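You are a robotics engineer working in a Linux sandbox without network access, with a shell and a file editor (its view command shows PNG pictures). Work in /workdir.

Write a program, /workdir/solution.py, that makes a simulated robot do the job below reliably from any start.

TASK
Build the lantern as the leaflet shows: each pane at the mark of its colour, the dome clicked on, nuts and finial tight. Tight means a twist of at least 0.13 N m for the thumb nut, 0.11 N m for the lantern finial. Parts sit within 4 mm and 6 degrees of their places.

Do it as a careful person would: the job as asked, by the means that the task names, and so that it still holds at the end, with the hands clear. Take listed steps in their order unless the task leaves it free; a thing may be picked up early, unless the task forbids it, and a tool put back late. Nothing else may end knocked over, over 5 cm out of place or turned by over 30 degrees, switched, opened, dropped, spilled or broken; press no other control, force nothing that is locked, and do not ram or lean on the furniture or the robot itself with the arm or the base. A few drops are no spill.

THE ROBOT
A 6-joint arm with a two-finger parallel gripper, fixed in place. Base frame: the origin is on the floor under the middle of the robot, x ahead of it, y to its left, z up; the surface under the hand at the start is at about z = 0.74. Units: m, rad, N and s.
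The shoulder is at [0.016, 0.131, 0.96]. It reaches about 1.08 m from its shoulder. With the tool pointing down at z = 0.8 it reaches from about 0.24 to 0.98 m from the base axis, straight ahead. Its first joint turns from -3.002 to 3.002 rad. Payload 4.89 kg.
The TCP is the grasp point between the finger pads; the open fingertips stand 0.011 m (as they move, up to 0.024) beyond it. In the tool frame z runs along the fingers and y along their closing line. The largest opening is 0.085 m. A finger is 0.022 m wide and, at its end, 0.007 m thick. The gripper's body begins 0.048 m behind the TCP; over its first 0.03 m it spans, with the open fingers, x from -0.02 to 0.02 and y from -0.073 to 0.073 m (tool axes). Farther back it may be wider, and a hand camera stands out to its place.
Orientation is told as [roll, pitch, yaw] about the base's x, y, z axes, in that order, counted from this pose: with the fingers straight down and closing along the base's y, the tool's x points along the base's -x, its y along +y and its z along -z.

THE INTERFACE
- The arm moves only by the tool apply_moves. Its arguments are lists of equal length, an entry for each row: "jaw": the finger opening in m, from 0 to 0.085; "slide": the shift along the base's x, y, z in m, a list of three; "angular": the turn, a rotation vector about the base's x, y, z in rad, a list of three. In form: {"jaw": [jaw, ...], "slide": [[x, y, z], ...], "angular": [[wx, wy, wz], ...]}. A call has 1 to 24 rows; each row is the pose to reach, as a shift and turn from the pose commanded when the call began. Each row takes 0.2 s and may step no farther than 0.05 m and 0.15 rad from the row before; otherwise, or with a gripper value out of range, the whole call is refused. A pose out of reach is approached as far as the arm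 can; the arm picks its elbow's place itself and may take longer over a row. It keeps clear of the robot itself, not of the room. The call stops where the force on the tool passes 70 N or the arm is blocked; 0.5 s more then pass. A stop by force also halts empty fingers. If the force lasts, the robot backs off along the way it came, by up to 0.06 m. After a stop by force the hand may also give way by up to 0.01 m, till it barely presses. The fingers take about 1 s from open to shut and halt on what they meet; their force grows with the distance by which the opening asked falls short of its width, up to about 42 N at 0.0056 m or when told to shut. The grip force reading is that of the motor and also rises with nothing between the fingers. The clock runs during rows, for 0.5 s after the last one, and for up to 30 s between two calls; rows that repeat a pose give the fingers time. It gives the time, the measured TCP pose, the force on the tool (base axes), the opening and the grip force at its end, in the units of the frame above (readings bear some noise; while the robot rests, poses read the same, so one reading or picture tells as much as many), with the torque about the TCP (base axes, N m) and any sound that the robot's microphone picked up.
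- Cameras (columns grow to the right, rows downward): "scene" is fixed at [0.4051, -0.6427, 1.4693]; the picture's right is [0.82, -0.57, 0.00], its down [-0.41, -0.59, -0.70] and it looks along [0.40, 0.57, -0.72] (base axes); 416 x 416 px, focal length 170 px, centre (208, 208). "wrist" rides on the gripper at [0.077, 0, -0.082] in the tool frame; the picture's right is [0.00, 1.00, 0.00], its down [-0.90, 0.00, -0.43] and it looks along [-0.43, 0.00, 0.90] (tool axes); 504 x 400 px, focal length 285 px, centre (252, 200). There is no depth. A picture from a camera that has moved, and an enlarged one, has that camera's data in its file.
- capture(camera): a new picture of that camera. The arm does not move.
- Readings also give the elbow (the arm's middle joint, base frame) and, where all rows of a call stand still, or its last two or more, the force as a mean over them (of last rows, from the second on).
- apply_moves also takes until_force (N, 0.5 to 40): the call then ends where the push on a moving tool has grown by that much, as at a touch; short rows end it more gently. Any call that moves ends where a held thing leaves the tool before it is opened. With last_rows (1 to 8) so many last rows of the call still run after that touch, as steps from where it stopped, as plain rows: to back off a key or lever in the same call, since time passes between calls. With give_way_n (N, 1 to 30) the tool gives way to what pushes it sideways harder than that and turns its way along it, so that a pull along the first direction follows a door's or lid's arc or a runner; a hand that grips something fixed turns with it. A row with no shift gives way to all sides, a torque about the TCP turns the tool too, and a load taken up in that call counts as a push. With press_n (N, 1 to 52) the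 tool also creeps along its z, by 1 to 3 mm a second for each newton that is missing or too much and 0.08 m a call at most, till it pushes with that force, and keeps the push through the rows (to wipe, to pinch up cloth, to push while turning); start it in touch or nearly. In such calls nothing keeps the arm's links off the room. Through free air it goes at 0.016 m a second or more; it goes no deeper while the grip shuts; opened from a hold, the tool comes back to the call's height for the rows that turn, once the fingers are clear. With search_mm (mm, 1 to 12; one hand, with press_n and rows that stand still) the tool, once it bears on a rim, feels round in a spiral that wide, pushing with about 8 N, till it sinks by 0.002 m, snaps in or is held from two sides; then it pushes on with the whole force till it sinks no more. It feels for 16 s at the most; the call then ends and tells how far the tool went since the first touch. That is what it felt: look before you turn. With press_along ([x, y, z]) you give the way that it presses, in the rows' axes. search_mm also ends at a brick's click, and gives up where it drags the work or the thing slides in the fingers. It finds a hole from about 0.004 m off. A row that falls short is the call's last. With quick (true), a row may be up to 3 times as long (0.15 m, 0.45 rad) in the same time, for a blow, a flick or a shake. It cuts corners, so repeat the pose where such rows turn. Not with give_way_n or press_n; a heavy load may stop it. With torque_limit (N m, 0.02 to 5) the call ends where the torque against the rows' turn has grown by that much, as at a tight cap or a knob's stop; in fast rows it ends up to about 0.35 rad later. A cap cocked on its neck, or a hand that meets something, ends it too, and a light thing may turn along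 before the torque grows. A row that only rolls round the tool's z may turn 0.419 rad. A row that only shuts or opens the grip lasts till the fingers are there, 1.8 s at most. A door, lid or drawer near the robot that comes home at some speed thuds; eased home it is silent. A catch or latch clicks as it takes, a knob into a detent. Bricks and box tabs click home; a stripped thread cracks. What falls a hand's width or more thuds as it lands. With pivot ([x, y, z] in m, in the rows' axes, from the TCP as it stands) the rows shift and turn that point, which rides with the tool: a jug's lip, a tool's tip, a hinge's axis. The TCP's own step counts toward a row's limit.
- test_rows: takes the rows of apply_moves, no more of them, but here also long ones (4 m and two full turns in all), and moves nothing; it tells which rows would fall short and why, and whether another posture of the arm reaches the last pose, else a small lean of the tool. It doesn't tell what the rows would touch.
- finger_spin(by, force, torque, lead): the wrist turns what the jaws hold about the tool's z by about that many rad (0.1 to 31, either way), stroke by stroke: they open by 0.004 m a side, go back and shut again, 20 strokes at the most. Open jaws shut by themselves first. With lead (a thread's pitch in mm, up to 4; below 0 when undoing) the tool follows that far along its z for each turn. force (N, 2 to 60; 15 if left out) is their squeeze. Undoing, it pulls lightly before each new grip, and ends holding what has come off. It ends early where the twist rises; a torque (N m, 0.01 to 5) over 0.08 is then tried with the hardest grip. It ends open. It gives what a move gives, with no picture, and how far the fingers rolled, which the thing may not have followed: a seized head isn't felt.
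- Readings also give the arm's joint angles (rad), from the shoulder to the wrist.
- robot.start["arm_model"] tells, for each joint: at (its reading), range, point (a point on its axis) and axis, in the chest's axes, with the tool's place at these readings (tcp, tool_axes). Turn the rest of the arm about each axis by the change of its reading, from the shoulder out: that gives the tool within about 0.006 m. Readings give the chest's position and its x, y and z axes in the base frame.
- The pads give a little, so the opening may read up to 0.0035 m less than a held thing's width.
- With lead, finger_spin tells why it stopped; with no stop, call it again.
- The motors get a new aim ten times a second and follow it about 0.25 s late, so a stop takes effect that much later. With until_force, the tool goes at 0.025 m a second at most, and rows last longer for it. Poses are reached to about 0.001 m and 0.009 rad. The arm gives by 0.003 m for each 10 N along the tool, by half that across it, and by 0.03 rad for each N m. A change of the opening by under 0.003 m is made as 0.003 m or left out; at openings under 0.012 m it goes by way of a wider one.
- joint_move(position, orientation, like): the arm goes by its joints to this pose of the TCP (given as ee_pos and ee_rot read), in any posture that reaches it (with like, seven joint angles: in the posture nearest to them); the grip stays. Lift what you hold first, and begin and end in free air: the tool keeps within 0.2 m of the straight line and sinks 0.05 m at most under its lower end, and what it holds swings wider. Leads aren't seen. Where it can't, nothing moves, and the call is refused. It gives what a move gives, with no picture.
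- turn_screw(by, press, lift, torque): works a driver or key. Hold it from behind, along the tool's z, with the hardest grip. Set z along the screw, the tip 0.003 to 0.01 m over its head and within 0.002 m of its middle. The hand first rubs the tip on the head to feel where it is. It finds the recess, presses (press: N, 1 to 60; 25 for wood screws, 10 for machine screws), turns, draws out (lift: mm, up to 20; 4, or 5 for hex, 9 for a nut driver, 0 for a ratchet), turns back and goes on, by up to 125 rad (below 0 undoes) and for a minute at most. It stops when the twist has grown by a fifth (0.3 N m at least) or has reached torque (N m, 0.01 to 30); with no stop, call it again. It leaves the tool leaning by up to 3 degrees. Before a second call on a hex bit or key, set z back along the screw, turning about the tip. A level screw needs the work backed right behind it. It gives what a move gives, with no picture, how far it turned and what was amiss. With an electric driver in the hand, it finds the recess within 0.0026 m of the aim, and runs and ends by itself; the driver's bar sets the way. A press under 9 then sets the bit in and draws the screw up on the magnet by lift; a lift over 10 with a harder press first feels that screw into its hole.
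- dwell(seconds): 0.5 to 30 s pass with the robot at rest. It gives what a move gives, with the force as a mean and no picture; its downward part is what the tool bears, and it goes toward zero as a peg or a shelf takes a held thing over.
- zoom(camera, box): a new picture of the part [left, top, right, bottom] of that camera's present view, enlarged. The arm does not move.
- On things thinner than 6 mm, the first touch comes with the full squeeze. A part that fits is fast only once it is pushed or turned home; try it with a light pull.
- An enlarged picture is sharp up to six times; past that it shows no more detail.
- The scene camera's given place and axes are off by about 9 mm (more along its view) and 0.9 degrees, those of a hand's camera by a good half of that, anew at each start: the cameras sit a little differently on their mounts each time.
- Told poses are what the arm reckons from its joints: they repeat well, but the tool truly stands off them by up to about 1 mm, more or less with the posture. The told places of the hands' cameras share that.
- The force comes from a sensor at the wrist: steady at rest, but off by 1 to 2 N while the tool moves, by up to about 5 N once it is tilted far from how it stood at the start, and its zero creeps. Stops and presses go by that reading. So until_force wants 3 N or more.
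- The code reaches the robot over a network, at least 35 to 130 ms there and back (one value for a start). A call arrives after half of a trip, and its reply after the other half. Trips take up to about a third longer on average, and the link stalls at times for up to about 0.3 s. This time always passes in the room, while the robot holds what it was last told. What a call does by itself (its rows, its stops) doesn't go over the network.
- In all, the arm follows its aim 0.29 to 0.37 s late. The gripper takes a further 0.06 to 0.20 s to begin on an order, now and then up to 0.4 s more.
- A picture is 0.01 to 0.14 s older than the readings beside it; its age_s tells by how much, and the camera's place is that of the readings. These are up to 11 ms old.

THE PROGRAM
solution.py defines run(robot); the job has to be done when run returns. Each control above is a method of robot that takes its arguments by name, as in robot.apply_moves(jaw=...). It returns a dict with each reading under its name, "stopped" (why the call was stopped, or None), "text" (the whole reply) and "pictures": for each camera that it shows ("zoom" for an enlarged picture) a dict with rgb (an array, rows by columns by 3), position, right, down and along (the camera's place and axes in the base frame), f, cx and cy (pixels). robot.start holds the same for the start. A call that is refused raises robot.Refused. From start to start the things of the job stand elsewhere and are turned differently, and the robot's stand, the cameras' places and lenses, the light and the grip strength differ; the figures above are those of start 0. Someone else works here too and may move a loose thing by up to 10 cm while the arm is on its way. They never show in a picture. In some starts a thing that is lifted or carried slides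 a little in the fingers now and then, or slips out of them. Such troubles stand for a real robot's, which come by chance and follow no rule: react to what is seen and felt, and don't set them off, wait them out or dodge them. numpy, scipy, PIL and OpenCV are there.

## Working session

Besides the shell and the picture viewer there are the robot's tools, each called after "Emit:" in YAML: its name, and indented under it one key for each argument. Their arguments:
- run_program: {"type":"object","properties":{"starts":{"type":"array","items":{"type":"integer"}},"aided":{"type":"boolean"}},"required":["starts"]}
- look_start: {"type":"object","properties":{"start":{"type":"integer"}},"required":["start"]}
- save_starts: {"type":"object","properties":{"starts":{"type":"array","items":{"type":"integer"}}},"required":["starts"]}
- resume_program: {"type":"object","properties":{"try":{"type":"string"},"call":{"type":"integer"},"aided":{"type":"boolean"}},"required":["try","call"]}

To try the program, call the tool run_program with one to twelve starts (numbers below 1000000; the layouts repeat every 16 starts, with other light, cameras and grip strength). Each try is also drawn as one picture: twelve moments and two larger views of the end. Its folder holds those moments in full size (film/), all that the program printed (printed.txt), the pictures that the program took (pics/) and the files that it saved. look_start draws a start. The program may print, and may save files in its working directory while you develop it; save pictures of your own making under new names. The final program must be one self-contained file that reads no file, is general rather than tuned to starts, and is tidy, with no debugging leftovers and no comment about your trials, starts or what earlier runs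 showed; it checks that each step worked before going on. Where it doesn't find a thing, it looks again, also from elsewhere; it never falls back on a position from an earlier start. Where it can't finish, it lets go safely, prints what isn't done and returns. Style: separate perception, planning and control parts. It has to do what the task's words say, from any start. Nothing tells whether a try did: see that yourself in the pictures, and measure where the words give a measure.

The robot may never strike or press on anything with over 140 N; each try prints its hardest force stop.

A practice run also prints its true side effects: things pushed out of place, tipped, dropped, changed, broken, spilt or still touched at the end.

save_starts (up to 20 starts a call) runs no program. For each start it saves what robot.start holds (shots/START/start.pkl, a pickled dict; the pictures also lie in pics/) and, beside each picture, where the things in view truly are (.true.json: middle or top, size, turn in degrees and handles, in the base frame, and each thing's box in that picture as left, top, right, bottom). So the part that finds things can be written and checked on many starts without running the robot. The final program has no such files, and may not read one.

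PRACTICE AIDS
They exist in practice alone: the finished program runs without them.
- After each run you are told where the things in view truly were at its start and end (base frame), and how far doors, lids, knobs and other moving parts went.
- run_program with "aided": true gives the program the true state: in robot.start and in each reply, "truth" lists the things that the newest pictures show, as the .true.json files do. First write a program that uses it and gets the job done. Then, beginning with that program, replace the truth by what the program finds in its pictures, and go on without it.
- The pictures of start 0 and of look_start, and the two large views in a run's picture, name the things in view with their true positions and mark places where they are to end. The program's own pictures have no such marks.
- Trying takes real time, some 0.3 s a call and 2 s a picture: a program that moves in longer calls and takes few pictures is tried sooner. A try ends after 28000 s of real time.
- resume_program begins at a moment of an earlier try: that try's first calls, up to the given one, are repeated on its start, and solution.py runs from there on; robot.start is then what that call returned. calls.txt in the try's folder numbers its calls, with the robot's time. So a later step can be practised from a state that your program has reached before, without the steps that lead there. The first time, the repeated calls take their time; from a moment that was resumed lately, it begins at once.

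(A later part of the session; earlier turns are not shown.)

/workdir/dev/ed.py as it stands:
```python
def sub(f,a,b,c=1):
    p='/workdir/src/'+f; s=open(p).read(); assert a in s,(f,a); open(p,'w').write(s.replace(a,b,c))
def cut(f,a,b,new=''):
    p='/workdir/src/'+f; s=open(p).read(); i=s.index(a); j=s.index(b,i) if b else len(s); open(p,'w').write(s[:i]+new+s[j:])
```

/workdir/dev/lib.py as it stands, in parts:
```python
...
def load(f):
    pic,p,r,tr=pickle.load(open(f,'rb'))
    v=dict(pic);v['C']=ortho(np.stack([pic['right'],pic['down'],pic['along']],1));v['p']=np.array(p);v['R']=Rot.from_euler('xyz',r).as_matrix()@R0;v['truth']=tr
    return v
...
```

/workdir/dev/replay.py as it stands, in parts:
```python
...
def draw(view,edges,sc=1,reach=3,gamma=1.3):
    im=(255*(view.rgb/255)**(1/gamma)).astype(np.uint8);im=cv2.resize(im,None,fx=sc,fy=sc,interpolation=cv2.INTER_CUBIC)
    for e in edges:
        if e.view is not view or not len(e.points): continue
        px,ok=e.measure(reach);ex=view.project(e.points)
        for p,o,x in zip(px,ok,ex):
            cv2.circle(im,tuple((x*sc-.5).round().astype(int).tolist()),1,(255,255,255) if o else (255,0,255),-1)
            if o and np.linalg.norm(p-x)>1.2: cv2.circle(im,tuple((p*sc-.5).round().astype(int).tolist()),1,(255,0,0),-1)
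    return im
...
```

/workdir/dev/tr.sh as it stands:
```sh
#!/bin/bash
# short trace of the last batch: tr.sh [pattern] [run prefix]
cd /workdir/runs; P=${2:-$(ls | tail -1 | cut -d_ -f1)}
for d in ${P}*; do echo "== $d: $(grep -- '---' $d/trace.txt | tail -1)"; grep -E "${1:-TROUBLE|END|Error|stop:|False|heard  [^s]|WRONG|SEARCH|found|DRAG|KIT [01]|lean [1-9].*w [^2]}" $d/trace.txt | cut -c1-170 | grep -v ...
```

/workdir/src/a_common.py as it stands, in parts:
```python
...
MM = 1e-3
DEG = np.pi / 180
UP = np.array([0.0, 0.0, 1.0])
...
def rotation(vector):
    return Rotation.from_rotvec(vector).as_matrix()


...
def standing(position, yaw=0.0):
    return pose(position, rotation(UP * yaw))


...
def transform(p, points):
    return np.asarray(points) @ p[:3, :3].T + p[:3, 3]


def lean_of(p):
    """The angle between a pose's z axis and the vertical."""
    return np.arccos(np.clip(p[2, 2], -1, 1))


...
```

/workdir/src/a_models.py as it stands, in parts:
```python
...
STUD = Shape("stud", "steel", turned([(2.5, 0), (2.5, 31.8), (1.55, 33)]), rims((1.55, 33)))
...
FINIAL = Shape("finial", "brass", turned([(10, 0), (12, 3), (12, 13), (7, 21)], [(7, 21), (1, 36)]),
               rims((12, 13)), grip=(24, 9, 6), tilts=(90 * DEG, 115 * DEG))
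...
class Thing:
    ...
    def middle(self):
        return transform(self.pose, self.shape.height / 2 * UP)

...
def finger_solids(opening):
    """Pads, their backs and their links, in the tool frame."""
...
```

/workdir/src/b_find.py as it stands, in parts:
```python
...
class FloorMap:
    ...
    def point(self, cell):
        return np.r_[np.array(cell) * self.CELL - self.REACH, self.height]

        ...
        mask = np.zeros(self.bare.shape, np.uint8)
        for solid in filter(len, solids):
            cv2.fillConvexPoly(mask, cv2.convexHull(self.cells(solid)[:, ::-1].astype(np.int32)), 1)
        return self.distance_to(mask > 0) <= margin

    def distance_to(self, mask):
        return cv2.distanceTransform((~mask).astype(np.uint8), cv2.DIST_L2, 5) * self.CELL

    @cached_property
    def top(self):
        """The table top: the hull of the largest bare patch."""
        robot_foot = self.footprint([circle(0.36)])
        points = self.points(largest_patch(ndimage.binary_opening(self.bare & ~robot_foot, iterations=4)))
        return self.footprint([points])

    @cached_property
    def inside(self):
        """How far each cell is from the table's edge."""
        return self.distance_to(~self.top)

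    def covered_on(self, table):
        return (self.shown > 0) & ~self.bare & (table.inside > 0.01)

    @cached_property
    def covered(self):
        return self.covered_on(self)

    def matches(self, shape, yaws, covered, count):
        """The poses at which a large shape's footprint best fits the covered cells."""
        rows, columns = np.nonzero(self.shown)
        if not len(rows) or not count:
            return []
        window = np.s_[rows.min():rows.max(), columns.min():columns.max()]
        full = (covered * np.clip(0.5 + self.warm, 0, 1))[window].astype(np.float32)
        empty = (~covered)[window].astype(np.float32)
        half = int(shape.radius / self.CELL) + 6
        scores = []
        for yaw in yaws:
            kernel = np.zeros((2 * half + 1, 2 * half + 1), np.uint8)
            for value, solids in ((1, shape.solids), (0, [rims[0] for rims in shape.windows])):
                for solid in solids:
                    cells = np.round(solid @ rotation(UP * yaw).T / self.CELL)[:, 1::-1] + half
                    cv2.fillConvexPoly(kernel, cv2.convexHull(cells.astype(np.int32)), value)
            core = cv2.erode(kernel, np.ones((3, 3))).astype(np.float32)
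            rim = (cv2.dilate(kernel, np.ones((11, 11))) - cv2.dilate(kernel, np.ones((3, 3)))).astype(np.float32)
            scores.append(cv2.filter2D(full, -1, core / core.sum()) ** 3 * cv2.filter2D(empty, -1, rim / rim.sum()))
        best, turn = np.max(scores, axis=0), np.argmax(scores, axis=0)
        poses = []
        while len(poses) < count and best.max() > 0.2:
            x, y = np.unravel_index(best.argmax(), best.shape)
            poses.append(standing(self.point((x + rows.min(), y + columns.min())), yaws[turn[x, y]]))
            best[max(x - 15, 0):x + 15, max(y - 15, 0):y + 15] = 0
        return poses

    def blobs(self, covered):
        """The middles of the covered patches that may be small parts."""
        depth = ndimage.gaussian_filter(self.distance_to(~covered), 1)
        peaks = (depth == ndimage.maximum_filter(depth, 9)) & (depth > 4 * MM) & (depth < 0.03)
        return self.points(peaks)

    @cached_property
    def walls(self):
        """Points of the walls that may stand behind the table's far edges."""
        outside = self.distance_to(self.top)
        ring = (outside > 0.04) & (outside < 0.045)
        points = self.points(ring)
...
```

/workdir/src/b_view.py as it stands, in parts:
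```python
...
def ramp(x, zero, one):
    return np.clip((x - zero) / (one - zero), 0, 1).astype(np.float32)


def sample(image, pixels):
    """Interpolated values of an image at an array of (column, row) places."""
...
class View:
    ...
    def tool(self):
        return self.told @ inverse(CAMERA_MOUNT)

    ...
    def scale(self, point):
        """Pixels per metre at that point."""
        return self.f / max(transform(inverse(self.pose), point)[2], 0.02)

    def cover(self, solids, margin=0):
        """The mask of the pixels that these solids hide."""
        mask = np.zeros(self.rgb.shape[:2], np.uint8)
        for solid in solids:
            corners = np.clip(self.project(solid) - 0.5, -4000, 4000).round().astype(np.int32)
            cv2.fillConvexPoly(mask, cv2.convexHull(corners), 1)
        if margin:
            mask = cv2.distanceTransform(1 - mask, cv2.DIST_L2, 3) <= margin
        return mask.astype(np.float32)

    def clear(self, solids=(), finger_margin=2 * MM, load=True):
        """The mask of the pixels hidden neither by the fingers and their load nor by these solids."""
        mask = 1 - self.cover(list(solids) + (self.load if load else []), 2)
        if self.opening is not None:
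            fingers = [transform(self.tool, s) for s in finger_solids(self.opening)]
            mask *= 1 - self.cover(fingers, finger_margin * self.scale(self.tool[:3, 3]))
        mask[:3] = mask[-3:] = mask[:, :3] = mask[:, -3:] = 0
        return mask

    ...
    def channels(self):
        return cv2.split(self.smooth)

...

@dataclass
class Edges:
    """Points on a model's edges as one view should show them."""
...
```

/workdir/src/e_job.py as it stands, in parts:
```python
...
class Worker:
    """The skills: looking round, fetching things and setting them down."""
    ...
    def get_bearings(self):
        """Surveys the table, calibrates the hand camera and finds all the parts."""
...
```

```bash
cd /workdir; dev/tr.sh
```

```text
== 030_start32: [509] --- t=996 [(18, 'finial')]
[68]   WRONG finial [ 0.84  -0.017  0.758]
[193]   grasp blue pane [0.78  0.747 0.748] lean 40 w 52
[233]   grasp yellow pane [0.807 0.68  0.748] lean 30 w 52
[272]   grasp green pane [0.859 0.546 0.748] lean 15 w 52
[310]   grasp red pane [0.833 0.614 0.748] lean 30 w 52
[479]   SEARCH bead
[488]   found bead [ 0.557 -0.037  0.74 ] upright True
[550] END
== 030_start37: [454] --- t=892 [(18, 'finial')]
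[243]   grasp blue pane [0.814 0.537 0.748] lean 15 w 52
[292] TROUBLE the crown is not between the fingers
[300]   SEARCH crown
[309]   found crown [ 0.405 -0.092  0.74 ] upright True
[491] END
== 030_start38: [0] --- t=0 []
== 030_start39: [415] --- t=894 [(17, 'bead')]
[382] TROUBLE there is no clear way
[415] TROUBLE no grasp reaches the bead
[415] TROUBLE no grasp reaches the bead
[415] TROUBLE no grasp reaches the bead
[415] TROUBLE no grasp reaches the bead
[415] TROUBLE no grasp reaches the bead
[416] END
== 030_start40: [457] --- t=878 [(18, 'finial')]
[45]   WRONG thumb nut [ 0.776 -0.191  0.752]
[213]   grasp blue pane [0.763 0.705 0.748] lean 30 w 4
[255]   grasp yellow pane [0.739 0.636 0.748] lean 15 w 4
[515] END
== 030_start41: [453] --- t=837 [(18, 'finial')]
[64]   grasp candle holder [0.802 0.571 0.74 ] lean 15 w 32
[272]   grasp blue pane [0.597 0.774 0.748] lean 15 w 52
[496] END
== 030_start44: [0] --- t=0 []
== 030_start45: [442] --- t=880 [(18, 'finial')]
[262]   grasp blue pane [0.604 0.745 0.748] lean 15 w 4
[482] END
== 030_start46: [0] --- t=0 []
== 030_start47: [214] --- t=429 [(7, 'pane 5')]
[54]   DRAG [-28.6 -18.4   0. ] 45.0
[69]   grasp candle holder [0.81  0.647 0.74 ] lean 30 w 32
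[214] TROUBLE no grasp reaches the blue pane
[215] TROUBLE no grasp reaches the blue pane
[215] TROUBLE no grasp reaches the blue pane
[215] TROUBLE no grasp reaches the blue pane
[215] TROUBLE no grasp reaches the blue pane
[216] END
```

```bash
cd /workdir && for s in 38 44 46; do cat runs/030_start$s/printed.txt; tail -3 runs/030_start$s/calls.txt | cut -c1-200; ls -la --time-style=full-iso runs/030_start$s | cut -c30-; done; free -m; cat /sys/fs/cgroup/memory.max /sys/fs/cgroup/memory.events 2>/dev/null; cat dev/t_find.py
```

```text
45 91.4 s zoom
46 94.6 s apply_moves
47 94.7 s zoom

 4096 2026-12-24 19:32:38.521867887 +0000 .
 4096 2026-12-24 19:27:45.341855521 +0000 ..
  910 1970-01-01 00:00:00.000000000 +0000 calls.txt
 4096 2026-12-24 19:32:38.493867886 +0000 film
37179 1970-01-01 00:00:00.000000000 +0000 film.png
    0 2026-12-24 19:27:46.049855551 +0000 fits.pkl
83059 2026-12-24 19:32:15.829866930 +0000 log.pkl
 4096 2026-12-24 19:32:15.823695789 +0000 pics
    0 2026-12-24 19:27:45.660501434 +0000 printed.txt
06911 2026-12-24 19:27:45.349545841 +0000 solution.py
37033 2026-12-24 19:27:46.101855553 +0000 state_0.pkl
   15 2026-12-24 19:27:46.101855553 +0000 trace.txt
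45 74.0 s zoom
46 77.1 s apply_moves
47 77.2 s zoom

 4096 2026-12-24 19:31:30.625865023 +0000 .
 4096 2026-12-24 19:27:45.341855521 +0000 ..
  910 1970-01-01 00:00:00.000000000 +0000 calls.txt
 4096 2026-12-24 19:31:30.125865002 +0000 film
87652 1970-01-01 00:00:00.000000000 +0000 film.png
    0 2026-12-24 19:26:54.781853388 +0000 fits.pkl
87662 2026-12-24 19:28:01.553856205 +0000 log.pkl
 4096 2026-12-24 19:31:07.857864063 +0000 pics
    0 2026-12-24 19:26:54.385853372 +0000 printed.txt
06911 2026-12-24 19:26:54.082091512 +0000 solution.py
71303 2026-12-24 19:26:54.841853391 +0000 state_0.pkl
   15 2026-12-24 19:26:54.841853391 +0000 trace.txt
47 80.8 s zoom
48 84.0 s apply_moves
49 84.1 s zoom

 4096 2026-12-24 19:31:20.945864615 +0000 .
 4096 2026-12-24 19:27:45.341855521 +0000 ..
  952 1970-01-01 00:00:00.000000000 +0000 calls.txt
 4096 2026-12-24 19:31:20.525864597 +0000 film
49319 1970-01-01 00:00:00.000000000 +0000 film.png
    0 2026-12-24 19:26:54.565853379 +0000 fits.pkl
95399 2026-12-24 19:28:06.633856419 +0000 log.pkl
 4096 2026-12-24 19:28:06.618171964 +0000 pics
    0 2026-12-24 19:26:54.184473705 +0000 printed.txt
06911 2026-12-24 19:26:53.878226756 +0000 solution.py
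88737 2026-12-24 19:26:54.617853381 +0000 state_0.pkl
   15 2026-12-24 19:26:54.617853381 +0000 trace.txt
               total        used        free      shared  buff/cache   available
Mem:            3984         376        3277          13         555        3608
Swap:              0           0           0
from replay import *
ims=[]
for run in sys.argv[1:]:
    log=readlog(run);cam,sc=state(run);V=getviews(log,cam);S=[v for v in V if v.name=='capture']
    t2=time.time();floor=FloorMap(S,sc.height);cage=sc.things[0]
    F=find_things(S,floor,[cage],KIT);t3=time.time()
    T=truths(log);o=[]
    for f in [cage]+F:
        mid=transform(f.pose,[0,0,f.shape.height/2]);t=min(T,key=lambda t:np.linalg.norm(t['centre']-mid));e=np.linalg.norm((t['centre']-mid)[:2])*1000
        o.append(f"{f.shape.name[:6]}{'' if f.upright else '(L)'}:{e:.0f}" if e<20 else f'{f}?')
    print(run,len(F),' '.join(o),'t %.1f'%(t3-t2),'z %.4f'%sc.height,'b %.3f'%cam.table_blueness)
    for v in [v for v in V if v.name=='zoom'][-4:]:
        rack=min([f for f in F if f.shape is RACK],key=lambda r:np.linalg.norm(v.project(r.position)-v.size/2))
        fit=fit_rack([v],rack.pose,0.008)
        face=lambda k:v.project(transform(pocket_pose(rack,k), box([0], np.linspace(-19, 19, 9), np.linspace(60, 90, 7)) * MM))
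        if abs(wrap(bearing(v.pose[:3,2])-rack.yaw,np.pi))<0.15: print('    ',(fit.pose[:3,3]-rack.position).round(4),round(fit.share,2),[(pane_colour(v,pocket_pose(rack,k)),round(float(sample(v.maps[pane_colour(v,pocket_pose(rack,k)) or 'blue'],face(k)).mean()),2)) for k in range(4)])
    ims.append(floorim(floor,F+[cage]))
show([cv2.resize(i,None,fx=.65,fy=.65,interpolation=cv2.INTER_AREA) for i in ims],4)
```

```bash
cd /workdir/dev && dmesg 2>/dev/null | tail -5; cat > fake.py <<'EOF'
import os
os.environ['SRC']='a_common.py a_models.py b_view.py b_find.py c_kin.py c_plan.py d_hand.py e_job.py f_steps.py'
from replay import *
import resource
def rss(): return resource.getrusage(resource.RUSAGE_SELF).ru_maxrss//1024
class End(BaseException): pass
class Fake:
    class Refused(Exception): pass
    def __init__(s,run):
        s.f=open(f'/workdir/runs/{run}/log.pkl','rb');s.start=pickle.load(s.f)[3];s.n=0;s.t=time.process_time();s.slow=[];s.T={}
    def __getattr__(s,name):
        def call(**kw):
            dt=time.process_time()-s.t
            if dt>2: s.slow.append((s.n,round(dt,1),rss()))
            try: n,nm,k,r=pickle.load(s.f)
            except Exception: raise End('log ends')
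            if nm!=name: raise End(f'diverged at {n}: {name} vs {nm}')
            for t in r.get('truth') or []: s.T[(t['name'],tuple(t['centre']))]=t
            s.n=n;s.t=time.process_time();return r
        return call
if __name__=='__main__':
    R=Fake(sys.argv[1]);print('base',rss());w=Worker(R)
    try: w.get_bearings()
    except End as e: print(e)
    print(R.n,R.slow,'peak',rss(),'cpu',time.process_time(),len(w.scene.things))
EOF
python3 fake.py 030_start38; python3 fake.py 030_start44; python3 fake.py 030_start45
```

```text
base 98
log ends
47 [(47, 20.0, 747)] peak 747 cpu 22.627039305 17
base 98
log ends
47 [(47, 16.9, 763)] peak 763 cpu 19.58114148 5
base 98
72 [(47, 14.2, 747)] peak 747 cpu 20.555990678 25
```

```bash
cd /workdir/dev && grep -n "maps\b\|\.channels\|\.smooth\|\.blueness\|\.rgb" ../src/*.py | cut -c1-170; python3 - <<'EOF' 2>&1 | head -50
from fake import *
import cProfile,pstats
R=Fake('030_start45');w=Worker(R);p=cProfile.Profile();p.enable();w.get_bearings();p.disable();pstats.Stats(p).sort_stats('cumtime').print_stats(28)
EOF
```

```text
../src/b_find.py:9:    blue = (view.blueness > 0.115) & (view.blueness < 0.3) & (view.channels[2] > 35)
../src/b_find.py:36:            table = cv2.erode(view.maps["table"], np.ones((3, 3)))
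../src/b_find.py:38:            self.warm[x0:x1, y0:y1] += shown * sample(view.maps["wood"], pixels)
../src/b_find.py:157:    total = sum((mask * view.maps[thing.shape.finish]).sum() for view, mask in zip(views, masks))
../src/b_find.py:175:    shares = {colour: sample(view.maps[colour], face).mean() for colour in SIDE_COLOURS}
../src/b_view.py:26:        values = np.concatenate([view.blueness[view.channels[2] > 40] for view in views])
../src/b_view.py:31:    """One picture, with its geometry and its colour maps."""
../src/b_view.py:34:        self.rgb = np.asarray(picture["rgb"], np.float32)
../src/b_view.py:38:        self.size = np.array(self.rgb.shape[1::-1])
../src/b_view.py:65:        mask = np.zeros(self.rgb.shape[:2], np.uint8)
../src/b_view.py:84:        return cv2.GaussianBlur(self.rgb, (0, 0), 0.8)
../src/b_view.py:88:        return cv2.split(self.smooth)
../src/b_view.py:92:        r, g, b = self.channels
../src/b_view.py:97:    def maps(self):
../src/b_view.py:99:        r, g, b = self.channels
../src/b_view.py:103:        bluish = ramp(self.blueness, 0.25 * usual, 0.6 * usual)
../src/b_view.py:104:        blue = ramp(self.blueness, 1.7 * usual, 2.1 * usual)
../src/b_view.py:105:        green = ramp((g - r) / (g + r + 16), 0.05, 0.2) * ramp(self.blueness, 0.04, -0.02)
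../src/b_view.py:108:        tinted = ramp(np.ptp(self.smooth, axis=2) / (self.smooth.max(axis=2) + 16), 0.15, 0.35)
../src/b_view.py:138:            left, here, right = (sample(self.view.smooth, pixels + k * step) for k in (-1, 0, 1))
../src/b_view.py:140:        inner, outer = (self.view.maps[side] for side in self.sides)
../src/b_view.py:149:        colours = sum(sample(self.view.rgb, line + k * along) for k in (-1, 0, 1)) / 3
../src/b_view.py:153:            inner, outer = (ndimage.uniform_filter1d(sample(self.view.maps[side], line), 5, axis=1)
         4177008 function calls (4176867 primitive calls) in 21.408 seconds

   Ordered by: cumulative time
   List reduced from 495 to 28 due to restriction <28>

   ncalls  tottime  percall  cumtime  percall filename:lineno(function)
        1    0.002    0.002   21.412   21.412 <string>:1709(get_bearings)
        1    0.000    0.000   17.640   17.640 <string>:1820(take_stock)
        1    0.012    0.012   16.820   16.820 <string>:989(find_things)
        6    5.599    0.933    9.221    1.537 <string>:854(matches)
       13    0.002    0.000    6.257    0.481 <string>:973(identify)
       86    0.007    0.000    5.900    0.069 <string>:690(fit_level)
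       77    0.002    0.000    5.444    0.071 <string>:699(fit_on_table)
       29    0.003    0.000    5.032    0.174 <string>:962(fit_resting)
      266    3.219    0.012    3.219    0.012 {filter2D}
     3566    0.019    0.000    2.657    0.001 {built-in method builtins.sum}
       94    0.030    0.000    2.539    0.027 <string>:640(fit_edges)
      837    0.085    0.000    2.525    0.003 <string>:430(clear)
     1985    0.120    0.000    2.342    0.001 <string>:420(cover)
      842    0.014    0.000    2.068    0.002 <string>:677(best_shift)
     3580    0.006    0.000    2.028    0.001 <string>:683(<genexpr>)
     2738    0.331    0.000    1.985    0.001 <string>:490(evidence)
     1696    1.899    0.001    1.899    0.001 {distanceTransform}
    55436    0.897    0.000    1.875    0.000 <string>:407(project)
     1090    0.015    0.000    1.739    0.002 <string>:703(edges_at)
   115416    1.433    0.000    1.433    0.000 {method 'reduce' of 'numpy.ufunc' objects}
        1    0.001    0.001    1.268    1.268 <string>:738(calibrate)
       12    0.000    0.000    1.228    0.102 <string>:1734(observe)
      119    0.014    0.000    1.216    0.010 <string>:924(finish_share)
       79    0.000    0.000    1.211    0.015 <string>:1661(obstacles)
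       79    0.292    0.004    1.211    0.015 <string>:1269(__init__)
        9    0.000    0.000    1.202    0.134 <string>:728(fit_cage)
     2840    0.083    0.000    1.193    0.000 <string>:553(outline_edges)
```

```bash
cd /workdir/dev && python3 - <<'EOF'
from ed import *
sub('b_view.py','view.blueness[view.channels[2] > 40] for view in views','view.blueness()[view.rgb[..., 2] > 40][::7] for view in views')
sub('b_view.py','np.asarray(picture["rgb"], np.float32)','np.asarray(picture["rgb"], np.uint8)')
cut('b_view.py','    def clear(self','@dataclass\nclass Edges','''    @cached_property
    def finger_distance(self):
        """For each pixel, how many pixels it is from the fingers."""
        fingers = self.cover([transform(self.tool, solid) for solid in finger_solids(self.opening)])
        distance = cv2.distanceTransform(1 - fingers.astype(np.uint8), cv2.DIST_L2, 3)
        return np.minimum(distance, 255).astype(np.uint8)

    def clear(self, solids=(), finger_margin=2 * MM):
        """The mask of the pixels hidden neither by the fingers and their load nor by these solids."""
        mask = 1 - self.cover(list(solids) + self.load, 2)
        mask *= self.finger_distance > min(finger_margin * self.scale(self.tool[:3, 3]), 200)
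        mask[:3] = mask[-3:] = mask[:, :3] = mask[:, -3:] = 0
        return mask

    def smooth(self):
        return cv2.GaussianBlur(self.rgb.astype(np.float32), (0, 0), 0.8)

    def blueness(self):
        r, g, b = cv2.split(self.smooth())
        rest = np.maximum(r, g)
        return (b - rest) / (b + rest + 16)

    @cached_property
    def maps(self):
        r, g, b = cv2.split(self.smooth())
        blueness, usual = self.blueness(), self.camera.table_blueness
        warmth = (r - b) / (r + b + 16)
        hue = (g - b) / np.maximum(r - b, 1)    # 0 for red, 1 for yellow
        bluish = ramp(blueness, 0.25 * usual, 0.6 * usual)
        blue = ramp(blueness, 1.7 * usual, 2.1 * usual)
        green = ramp((g - r) / (g + r + 16), 0.05, 0.2) * ramp(blueness, 0.04, -0.02)
        warm = ramp(warmth, 0.0, 0.15)
        table = bluish * (1 - blue)
        most, least = np.maximum(np.maximum(r, g), b), np.minimum(np.minimum(r, g), b)
        tinted = ramp((most - least) / (most + 16), 0.15, 0.35)
        maps = {
            "table": table, "part": 1 - table, "bluish": bluish, "blue": blue, "green": green,
            "red": ramp(warmth, 0.15, 0.3) * ramp(hue, 0.4, 0.25),
            "yellow": ramp(warmth, 0.25, 0.45) * ramp(hue, 0.55, 0.7) * (1 - green),
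            "brass": warm * ramp(hue, 0.3, 0.45) * (1 - green),
            "wood": warm * (1 - green), "steel": 1 - tinted, "tinted": tinted,
            "wax": (1 - bluish) * (1 - warm) * (1 - green) * ramp(g, 35, 60)}
        return {name: (255 * values + 0.5).astype(np.uint8) for name, values in maps.items()}

    def likeness(self, name, pixels=None):
        """How much these pixels, or all, look like the table, a part, a material or a colour: 0 to 1."""
        return (self.maps[name] if pixels is None else sample(self.maps[name], pixels)) / np.float32(255)


''')
sub('b_view.py','''        if margin:
            mask = cv2.distanceTransform(1 - mask, cv2.DIST_L2, 3) <= margin
        return mask.astype(np.float32)''','''        if margin:
            mask = cv2.dilate(mask, cv2.getStructuringElement(cv2.MORPH_ELLIPSE, (2 * margin + 1,) * 2))
        return mask.astype(np.float32)''')
sub('b_view.py','''            left, here, right = (sample(self.view.smooth, pixels + k * step) for k in (-1, 0, 1))''','''            left, here, right = sample(self.view.smooth(), np.stack([pixels - step, pixels, pixels + step]))''')
sub('b_view.py','''        inner, outer = (self.view.maps[side] for side in self.sides)
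        return (sample(inner, pixels - step) * sample(outer, pixels + step)).sum(axis=1)''','''        inner, outer = self.sides
        return (self.view.likeness(inner, pixels - step) * self.view.likeness(outer, pixels + step)).sum(axis=1)''')
sub('b_view.py','''sum(sample(self.view.rgb, line + k * along) for k in (-1, 0, 1)) / 3''','''sample(self.view.rgb.astype(np.float32), np.stack([line - along, line, line + along])).mean(axis=0)''')
sub('b_view.py','sample(self.view.maps[side], line)','self.view.likeness(side, line)')
sub('b_find.py','''    blue = (view.blueness > 0.115) & (view.blueness < 0.3) & (view.channels[2] > 35)''','''    blueness = view.blueness()
    blue = (blueness > 0.115) & (blueness < 0.3) & (view.rgb[..., 2] > 35)''')
sub('b_find.py','view.maps["table"]','view.likeness("table")')
sub('b_find.py','sample(view.maps["wood"], pixels)','view.likeness("wood", pixels)')
sub('b_find.py','view.maps[thing.shape.finish]','view.likeness(thing.shape.finish)')
sub('b_find.py','sample(view.maps[colour], face)','view.likeness(colour, face)')
cut('b_find.py','    def matches','    def blobs','''    def stencils(self, shape, yaw):
        """Averaging kernels for the inside of a shape's footprint and for the rim round it."""
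        half = int(shape.radius / self.CELL) + 6
        mask = np.zeros((2 * half + 1, 2 * half + 1), np.uint8)
        for value, solids in ((1, shape.solids), (0, [window[0] for window in shape.windows])):
            for solid in solids:
                cells = np.round(solid @ rotation(UP * yaw).T / self.CELL)[:, 1::-1] + half
                cv2.fillConvexPoly(mask, cv2.convexHull(cells.astype(np.int32)), value)
        core = cv2.erode(mask, np.ones((3, 3)))
        rim = cv2.dilate(mask, np.ones((11, 11))) - cv2.dilate(mask, np.ones((3, 3)))
        return [(kernel / kernel.sum()).astype(np.float32) for kernel in (core, rim)]

    def matches(self, shape, yaws, covered, count):
        """The poses at which a large shape's footprint best fits the covered cells."""
        cells = np.argwhere(ndimage.binary_opening(covered))
        if not len(cells) or not count:
            return []
        low, high = np.maximum(cells.min(axis=0) - 8, 0), cells.max(axis=0) + 8
        window = np.s_[low[0]:high[0], low[1]:high[1]]
        full = (covered * np.clip(0.5 + self.warm, 0, 1))[window].astype(np.float32)
        best, turn = np.zeros((2,) + full.shape, np.float32)
        for yaw in yaws:
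            core, rim = self.stencils(shape, yaw)
            inside = cv2.filter2D(full, -1, core, borderType=cv2.BORDER_CONSTANT)
            around = cv2.filter2D(covered[window].astype(np.float32), -1, rim, borderType=cv2.BORDER_CONSTANT)
            score = inside * inside * inside * (1 - around)
            turn[score > best], best = yaw, np.maximum(best, score)
        poses = []
        while len(poses) < count and best.max() > 0.2:
            x, y = np.unravel_index(best.argmax(), best.shape)
            poses.append(standing(self.point(low + (x, y)), turn[x, y]))
            best[max(x - 15, 0):x + 15, max(y - 15, 0):y + 15] = 0
        return poses

''')
EOF
sed -i 's/im=(255\*(view.rgb\/255)/im=(255*(view.rgb\/255.)/' replay.py
cat > t11.py <<'EOF'
from fake import *
for run in sys.argv[1:]:
    R=Fake(run);w=Worker(R);t0=time.process_time();msg=''
    try: w.get_bearings()
    except End as e: msg=str(e)
    o=[]
    for t in w.scene.things:
        if t.shape is STUD: continue
        key = {'candle': 'short candle', 'rack': 'pane holder'}.get(t.shape.name, t.shape.name)
        c=[q for q in R.T.values() if q['name'].endswith(key)]
        e=min([np.linalg.norm((q['centre'] - t.middle)[:2]) for q in c]+[9])*1000
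        if e>4 or (not t.upright and t.shape is not FINIAL): o.append(f'{t} {e:.0f} {t.middle.round(3)} tilt {lean_of(t.pose)/DEG:.0f}')
    print(run,R.n,msg,'kit',len(w.scene.things)-5,'peak',rss(),'cpu %.1f'%(time.process_time()-t0),o,flush=True)
EOF
python3 t11.py $(cd ../runs; ls -d 030* 023* 022*)
```

```text
022_start2 55  kit 20 peak 229 cpu 7.1 []Traceback (most recent call last):
  File "/workdir/dev/t11.py", line 4, in <module>
    try: w.get_bearings()
         ~~~~~~~~~~~~~~^^
  File "<string>", line 1740, in get_bearings
  File "<string>", line 1839, in take_stock
  File "<string>", line 1042, in find_things
  File "<string>", line 1764, in close_views
  File "<string>", line 1757, in observe
  File "<string>", line 1683, in travel
  File "<string>", line 1599, in follow
replay.Trouble: the arm stopped short (None)
```

```bash
cd /workdir && ls && ls dev && wc -l src/* && cat build.sh && cat dev/t11.py && cat dev/fake.py
```

```text
build.sh
dev
pics
runs
shots
solution.py
src
start0
base0.py
cal1.py
cal2.py
cal_005_start3.pkl
cal_006_start3.pkl
cal_006_start5.pkl
cal_006_start8.pkl
ed.py
fake.py
fing.py
layouts.py
lib.py
m_s.png
m_w.png
mont.py
nospin.py
r2.py
rec.py
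rect.py
replay.py
stats.py
studs.pkl
survey_collect.py
t1.py
t10.py
t11.py
t2.py
t3.py
t4.py
t5.py
t6.py
t7.py
t8.py
t9.py
t_calls.py
t_find.py
t_ov.py
t_prof.py
t_show.py
t_table.py
tail.py
tr.sh
trace.py
v.png
v1.png
v2.png
x1.py
   151 src/a_common.py
   206 src/a_models.py
   382 src/b_find.py
   417 src/b_view.py
    91 src/c_kin.py
   288 src/c_plan.py
   121 src/d_hand.py
   445 src/e_job.py
   148 src/f_steps.py
  2249 total
#!/bin/bash
# build.sh [final | extra.py]
cd /workdir; S=$(ls src/*.py | sort)
S="src/a_common.py src/a_models.py src/b_view.py src/b_find.py src/c_kin.py src/c_plan.py src/d_hand.py $(ls src/e_*.py src/f_*.py 2>/dev/null)"
if [ "$1" = final ]; then cat $S > solution.py; else cat $S dev/rec.py dev/trace.py $1 dev/tail.py > solution.py; fi
python3 -m pyflakes solution.py 2>/dev/null | grep -v imported; python3 -c "import ast;ast.parse(open('solution.py').read())"
from fake import *
for run in sys.argv[1:]:
    R=Fake(run);w=Worker(R);t0=time.process_time();msg=''
    try: w.get_bearings()
    except End as e: msg=str(e)
    o=[]
    for t in w.scene.things:
        if t.shape is STUD: continue
        key = {'candle': 'short candle', 'rack': 'pane holder'}.get(t.shape.name, t.shape.name)
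        c=[q for q in R.T.values() if q['name'].endswith(key)]
        e=min([np.linalg.norm((q['centre'] - t.middle)[:2]) for q in c]+[9])*1000
        if e>4 or (not t.upright and t.shape is not FINIAL): o.append(f'{t} {e:.0f} {t.middle.round(3)} tilt {lean_of(t.pose)/DEG:.0f}')
    print(run,R.n,msg,'kit',len(w.scene.things)-5,'peak',rss(),'cpu %.1f'%(time.process_time()-t0),o,flush=True)
import os
os.environ['SRC']='a_common.py a_models.py b_view.py b_find.py c_kin.py c_plan.py d_hand.py e_job.py f_steps.py'
from replay import *
import resource
def rss(): return resource.getrusage(resource.RUSAGE_SELF).ru_maxrss//1024
class End(BaseException): pass
class Fake:
    class Refused(Exception): pass
    def __init__(s,run):
        s.f=open(f'/workdir/runs/{run}/log.pkl','rb');s.start=pickle.load(s.f)[3];s.n=0;s.t=time.process_time();s.slow=[];s.T={}
    def __getattr__(s,name):
        def call(**kw):
            dt=time.process_time()-s.t
            if dt>2: s.slow.append((s.n,round(dt,1),rss()))
            try: n,nm,k,r=pickle.load(s.f)
            except Exception: raise End('log ends')
            if nm!=name: raise End(f'diverged at {n}: {name} vs {nm}')
            for t in r.get('truth') or []: s.T[(t['name'],tuple(t['centre']))]=t
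            s.n=n;s.t=time.process_time();return r
        return call
if __name__=='__main__':
    R=Fake(sys.argv[1]);print('base',rss());w=Worker(R)
    try: w.get_bearings()
    except End as e: print(e)
    print(R.n,R.slow,'peak',rss(),'cpu',time.process_time(),len(w.scene.things))
```

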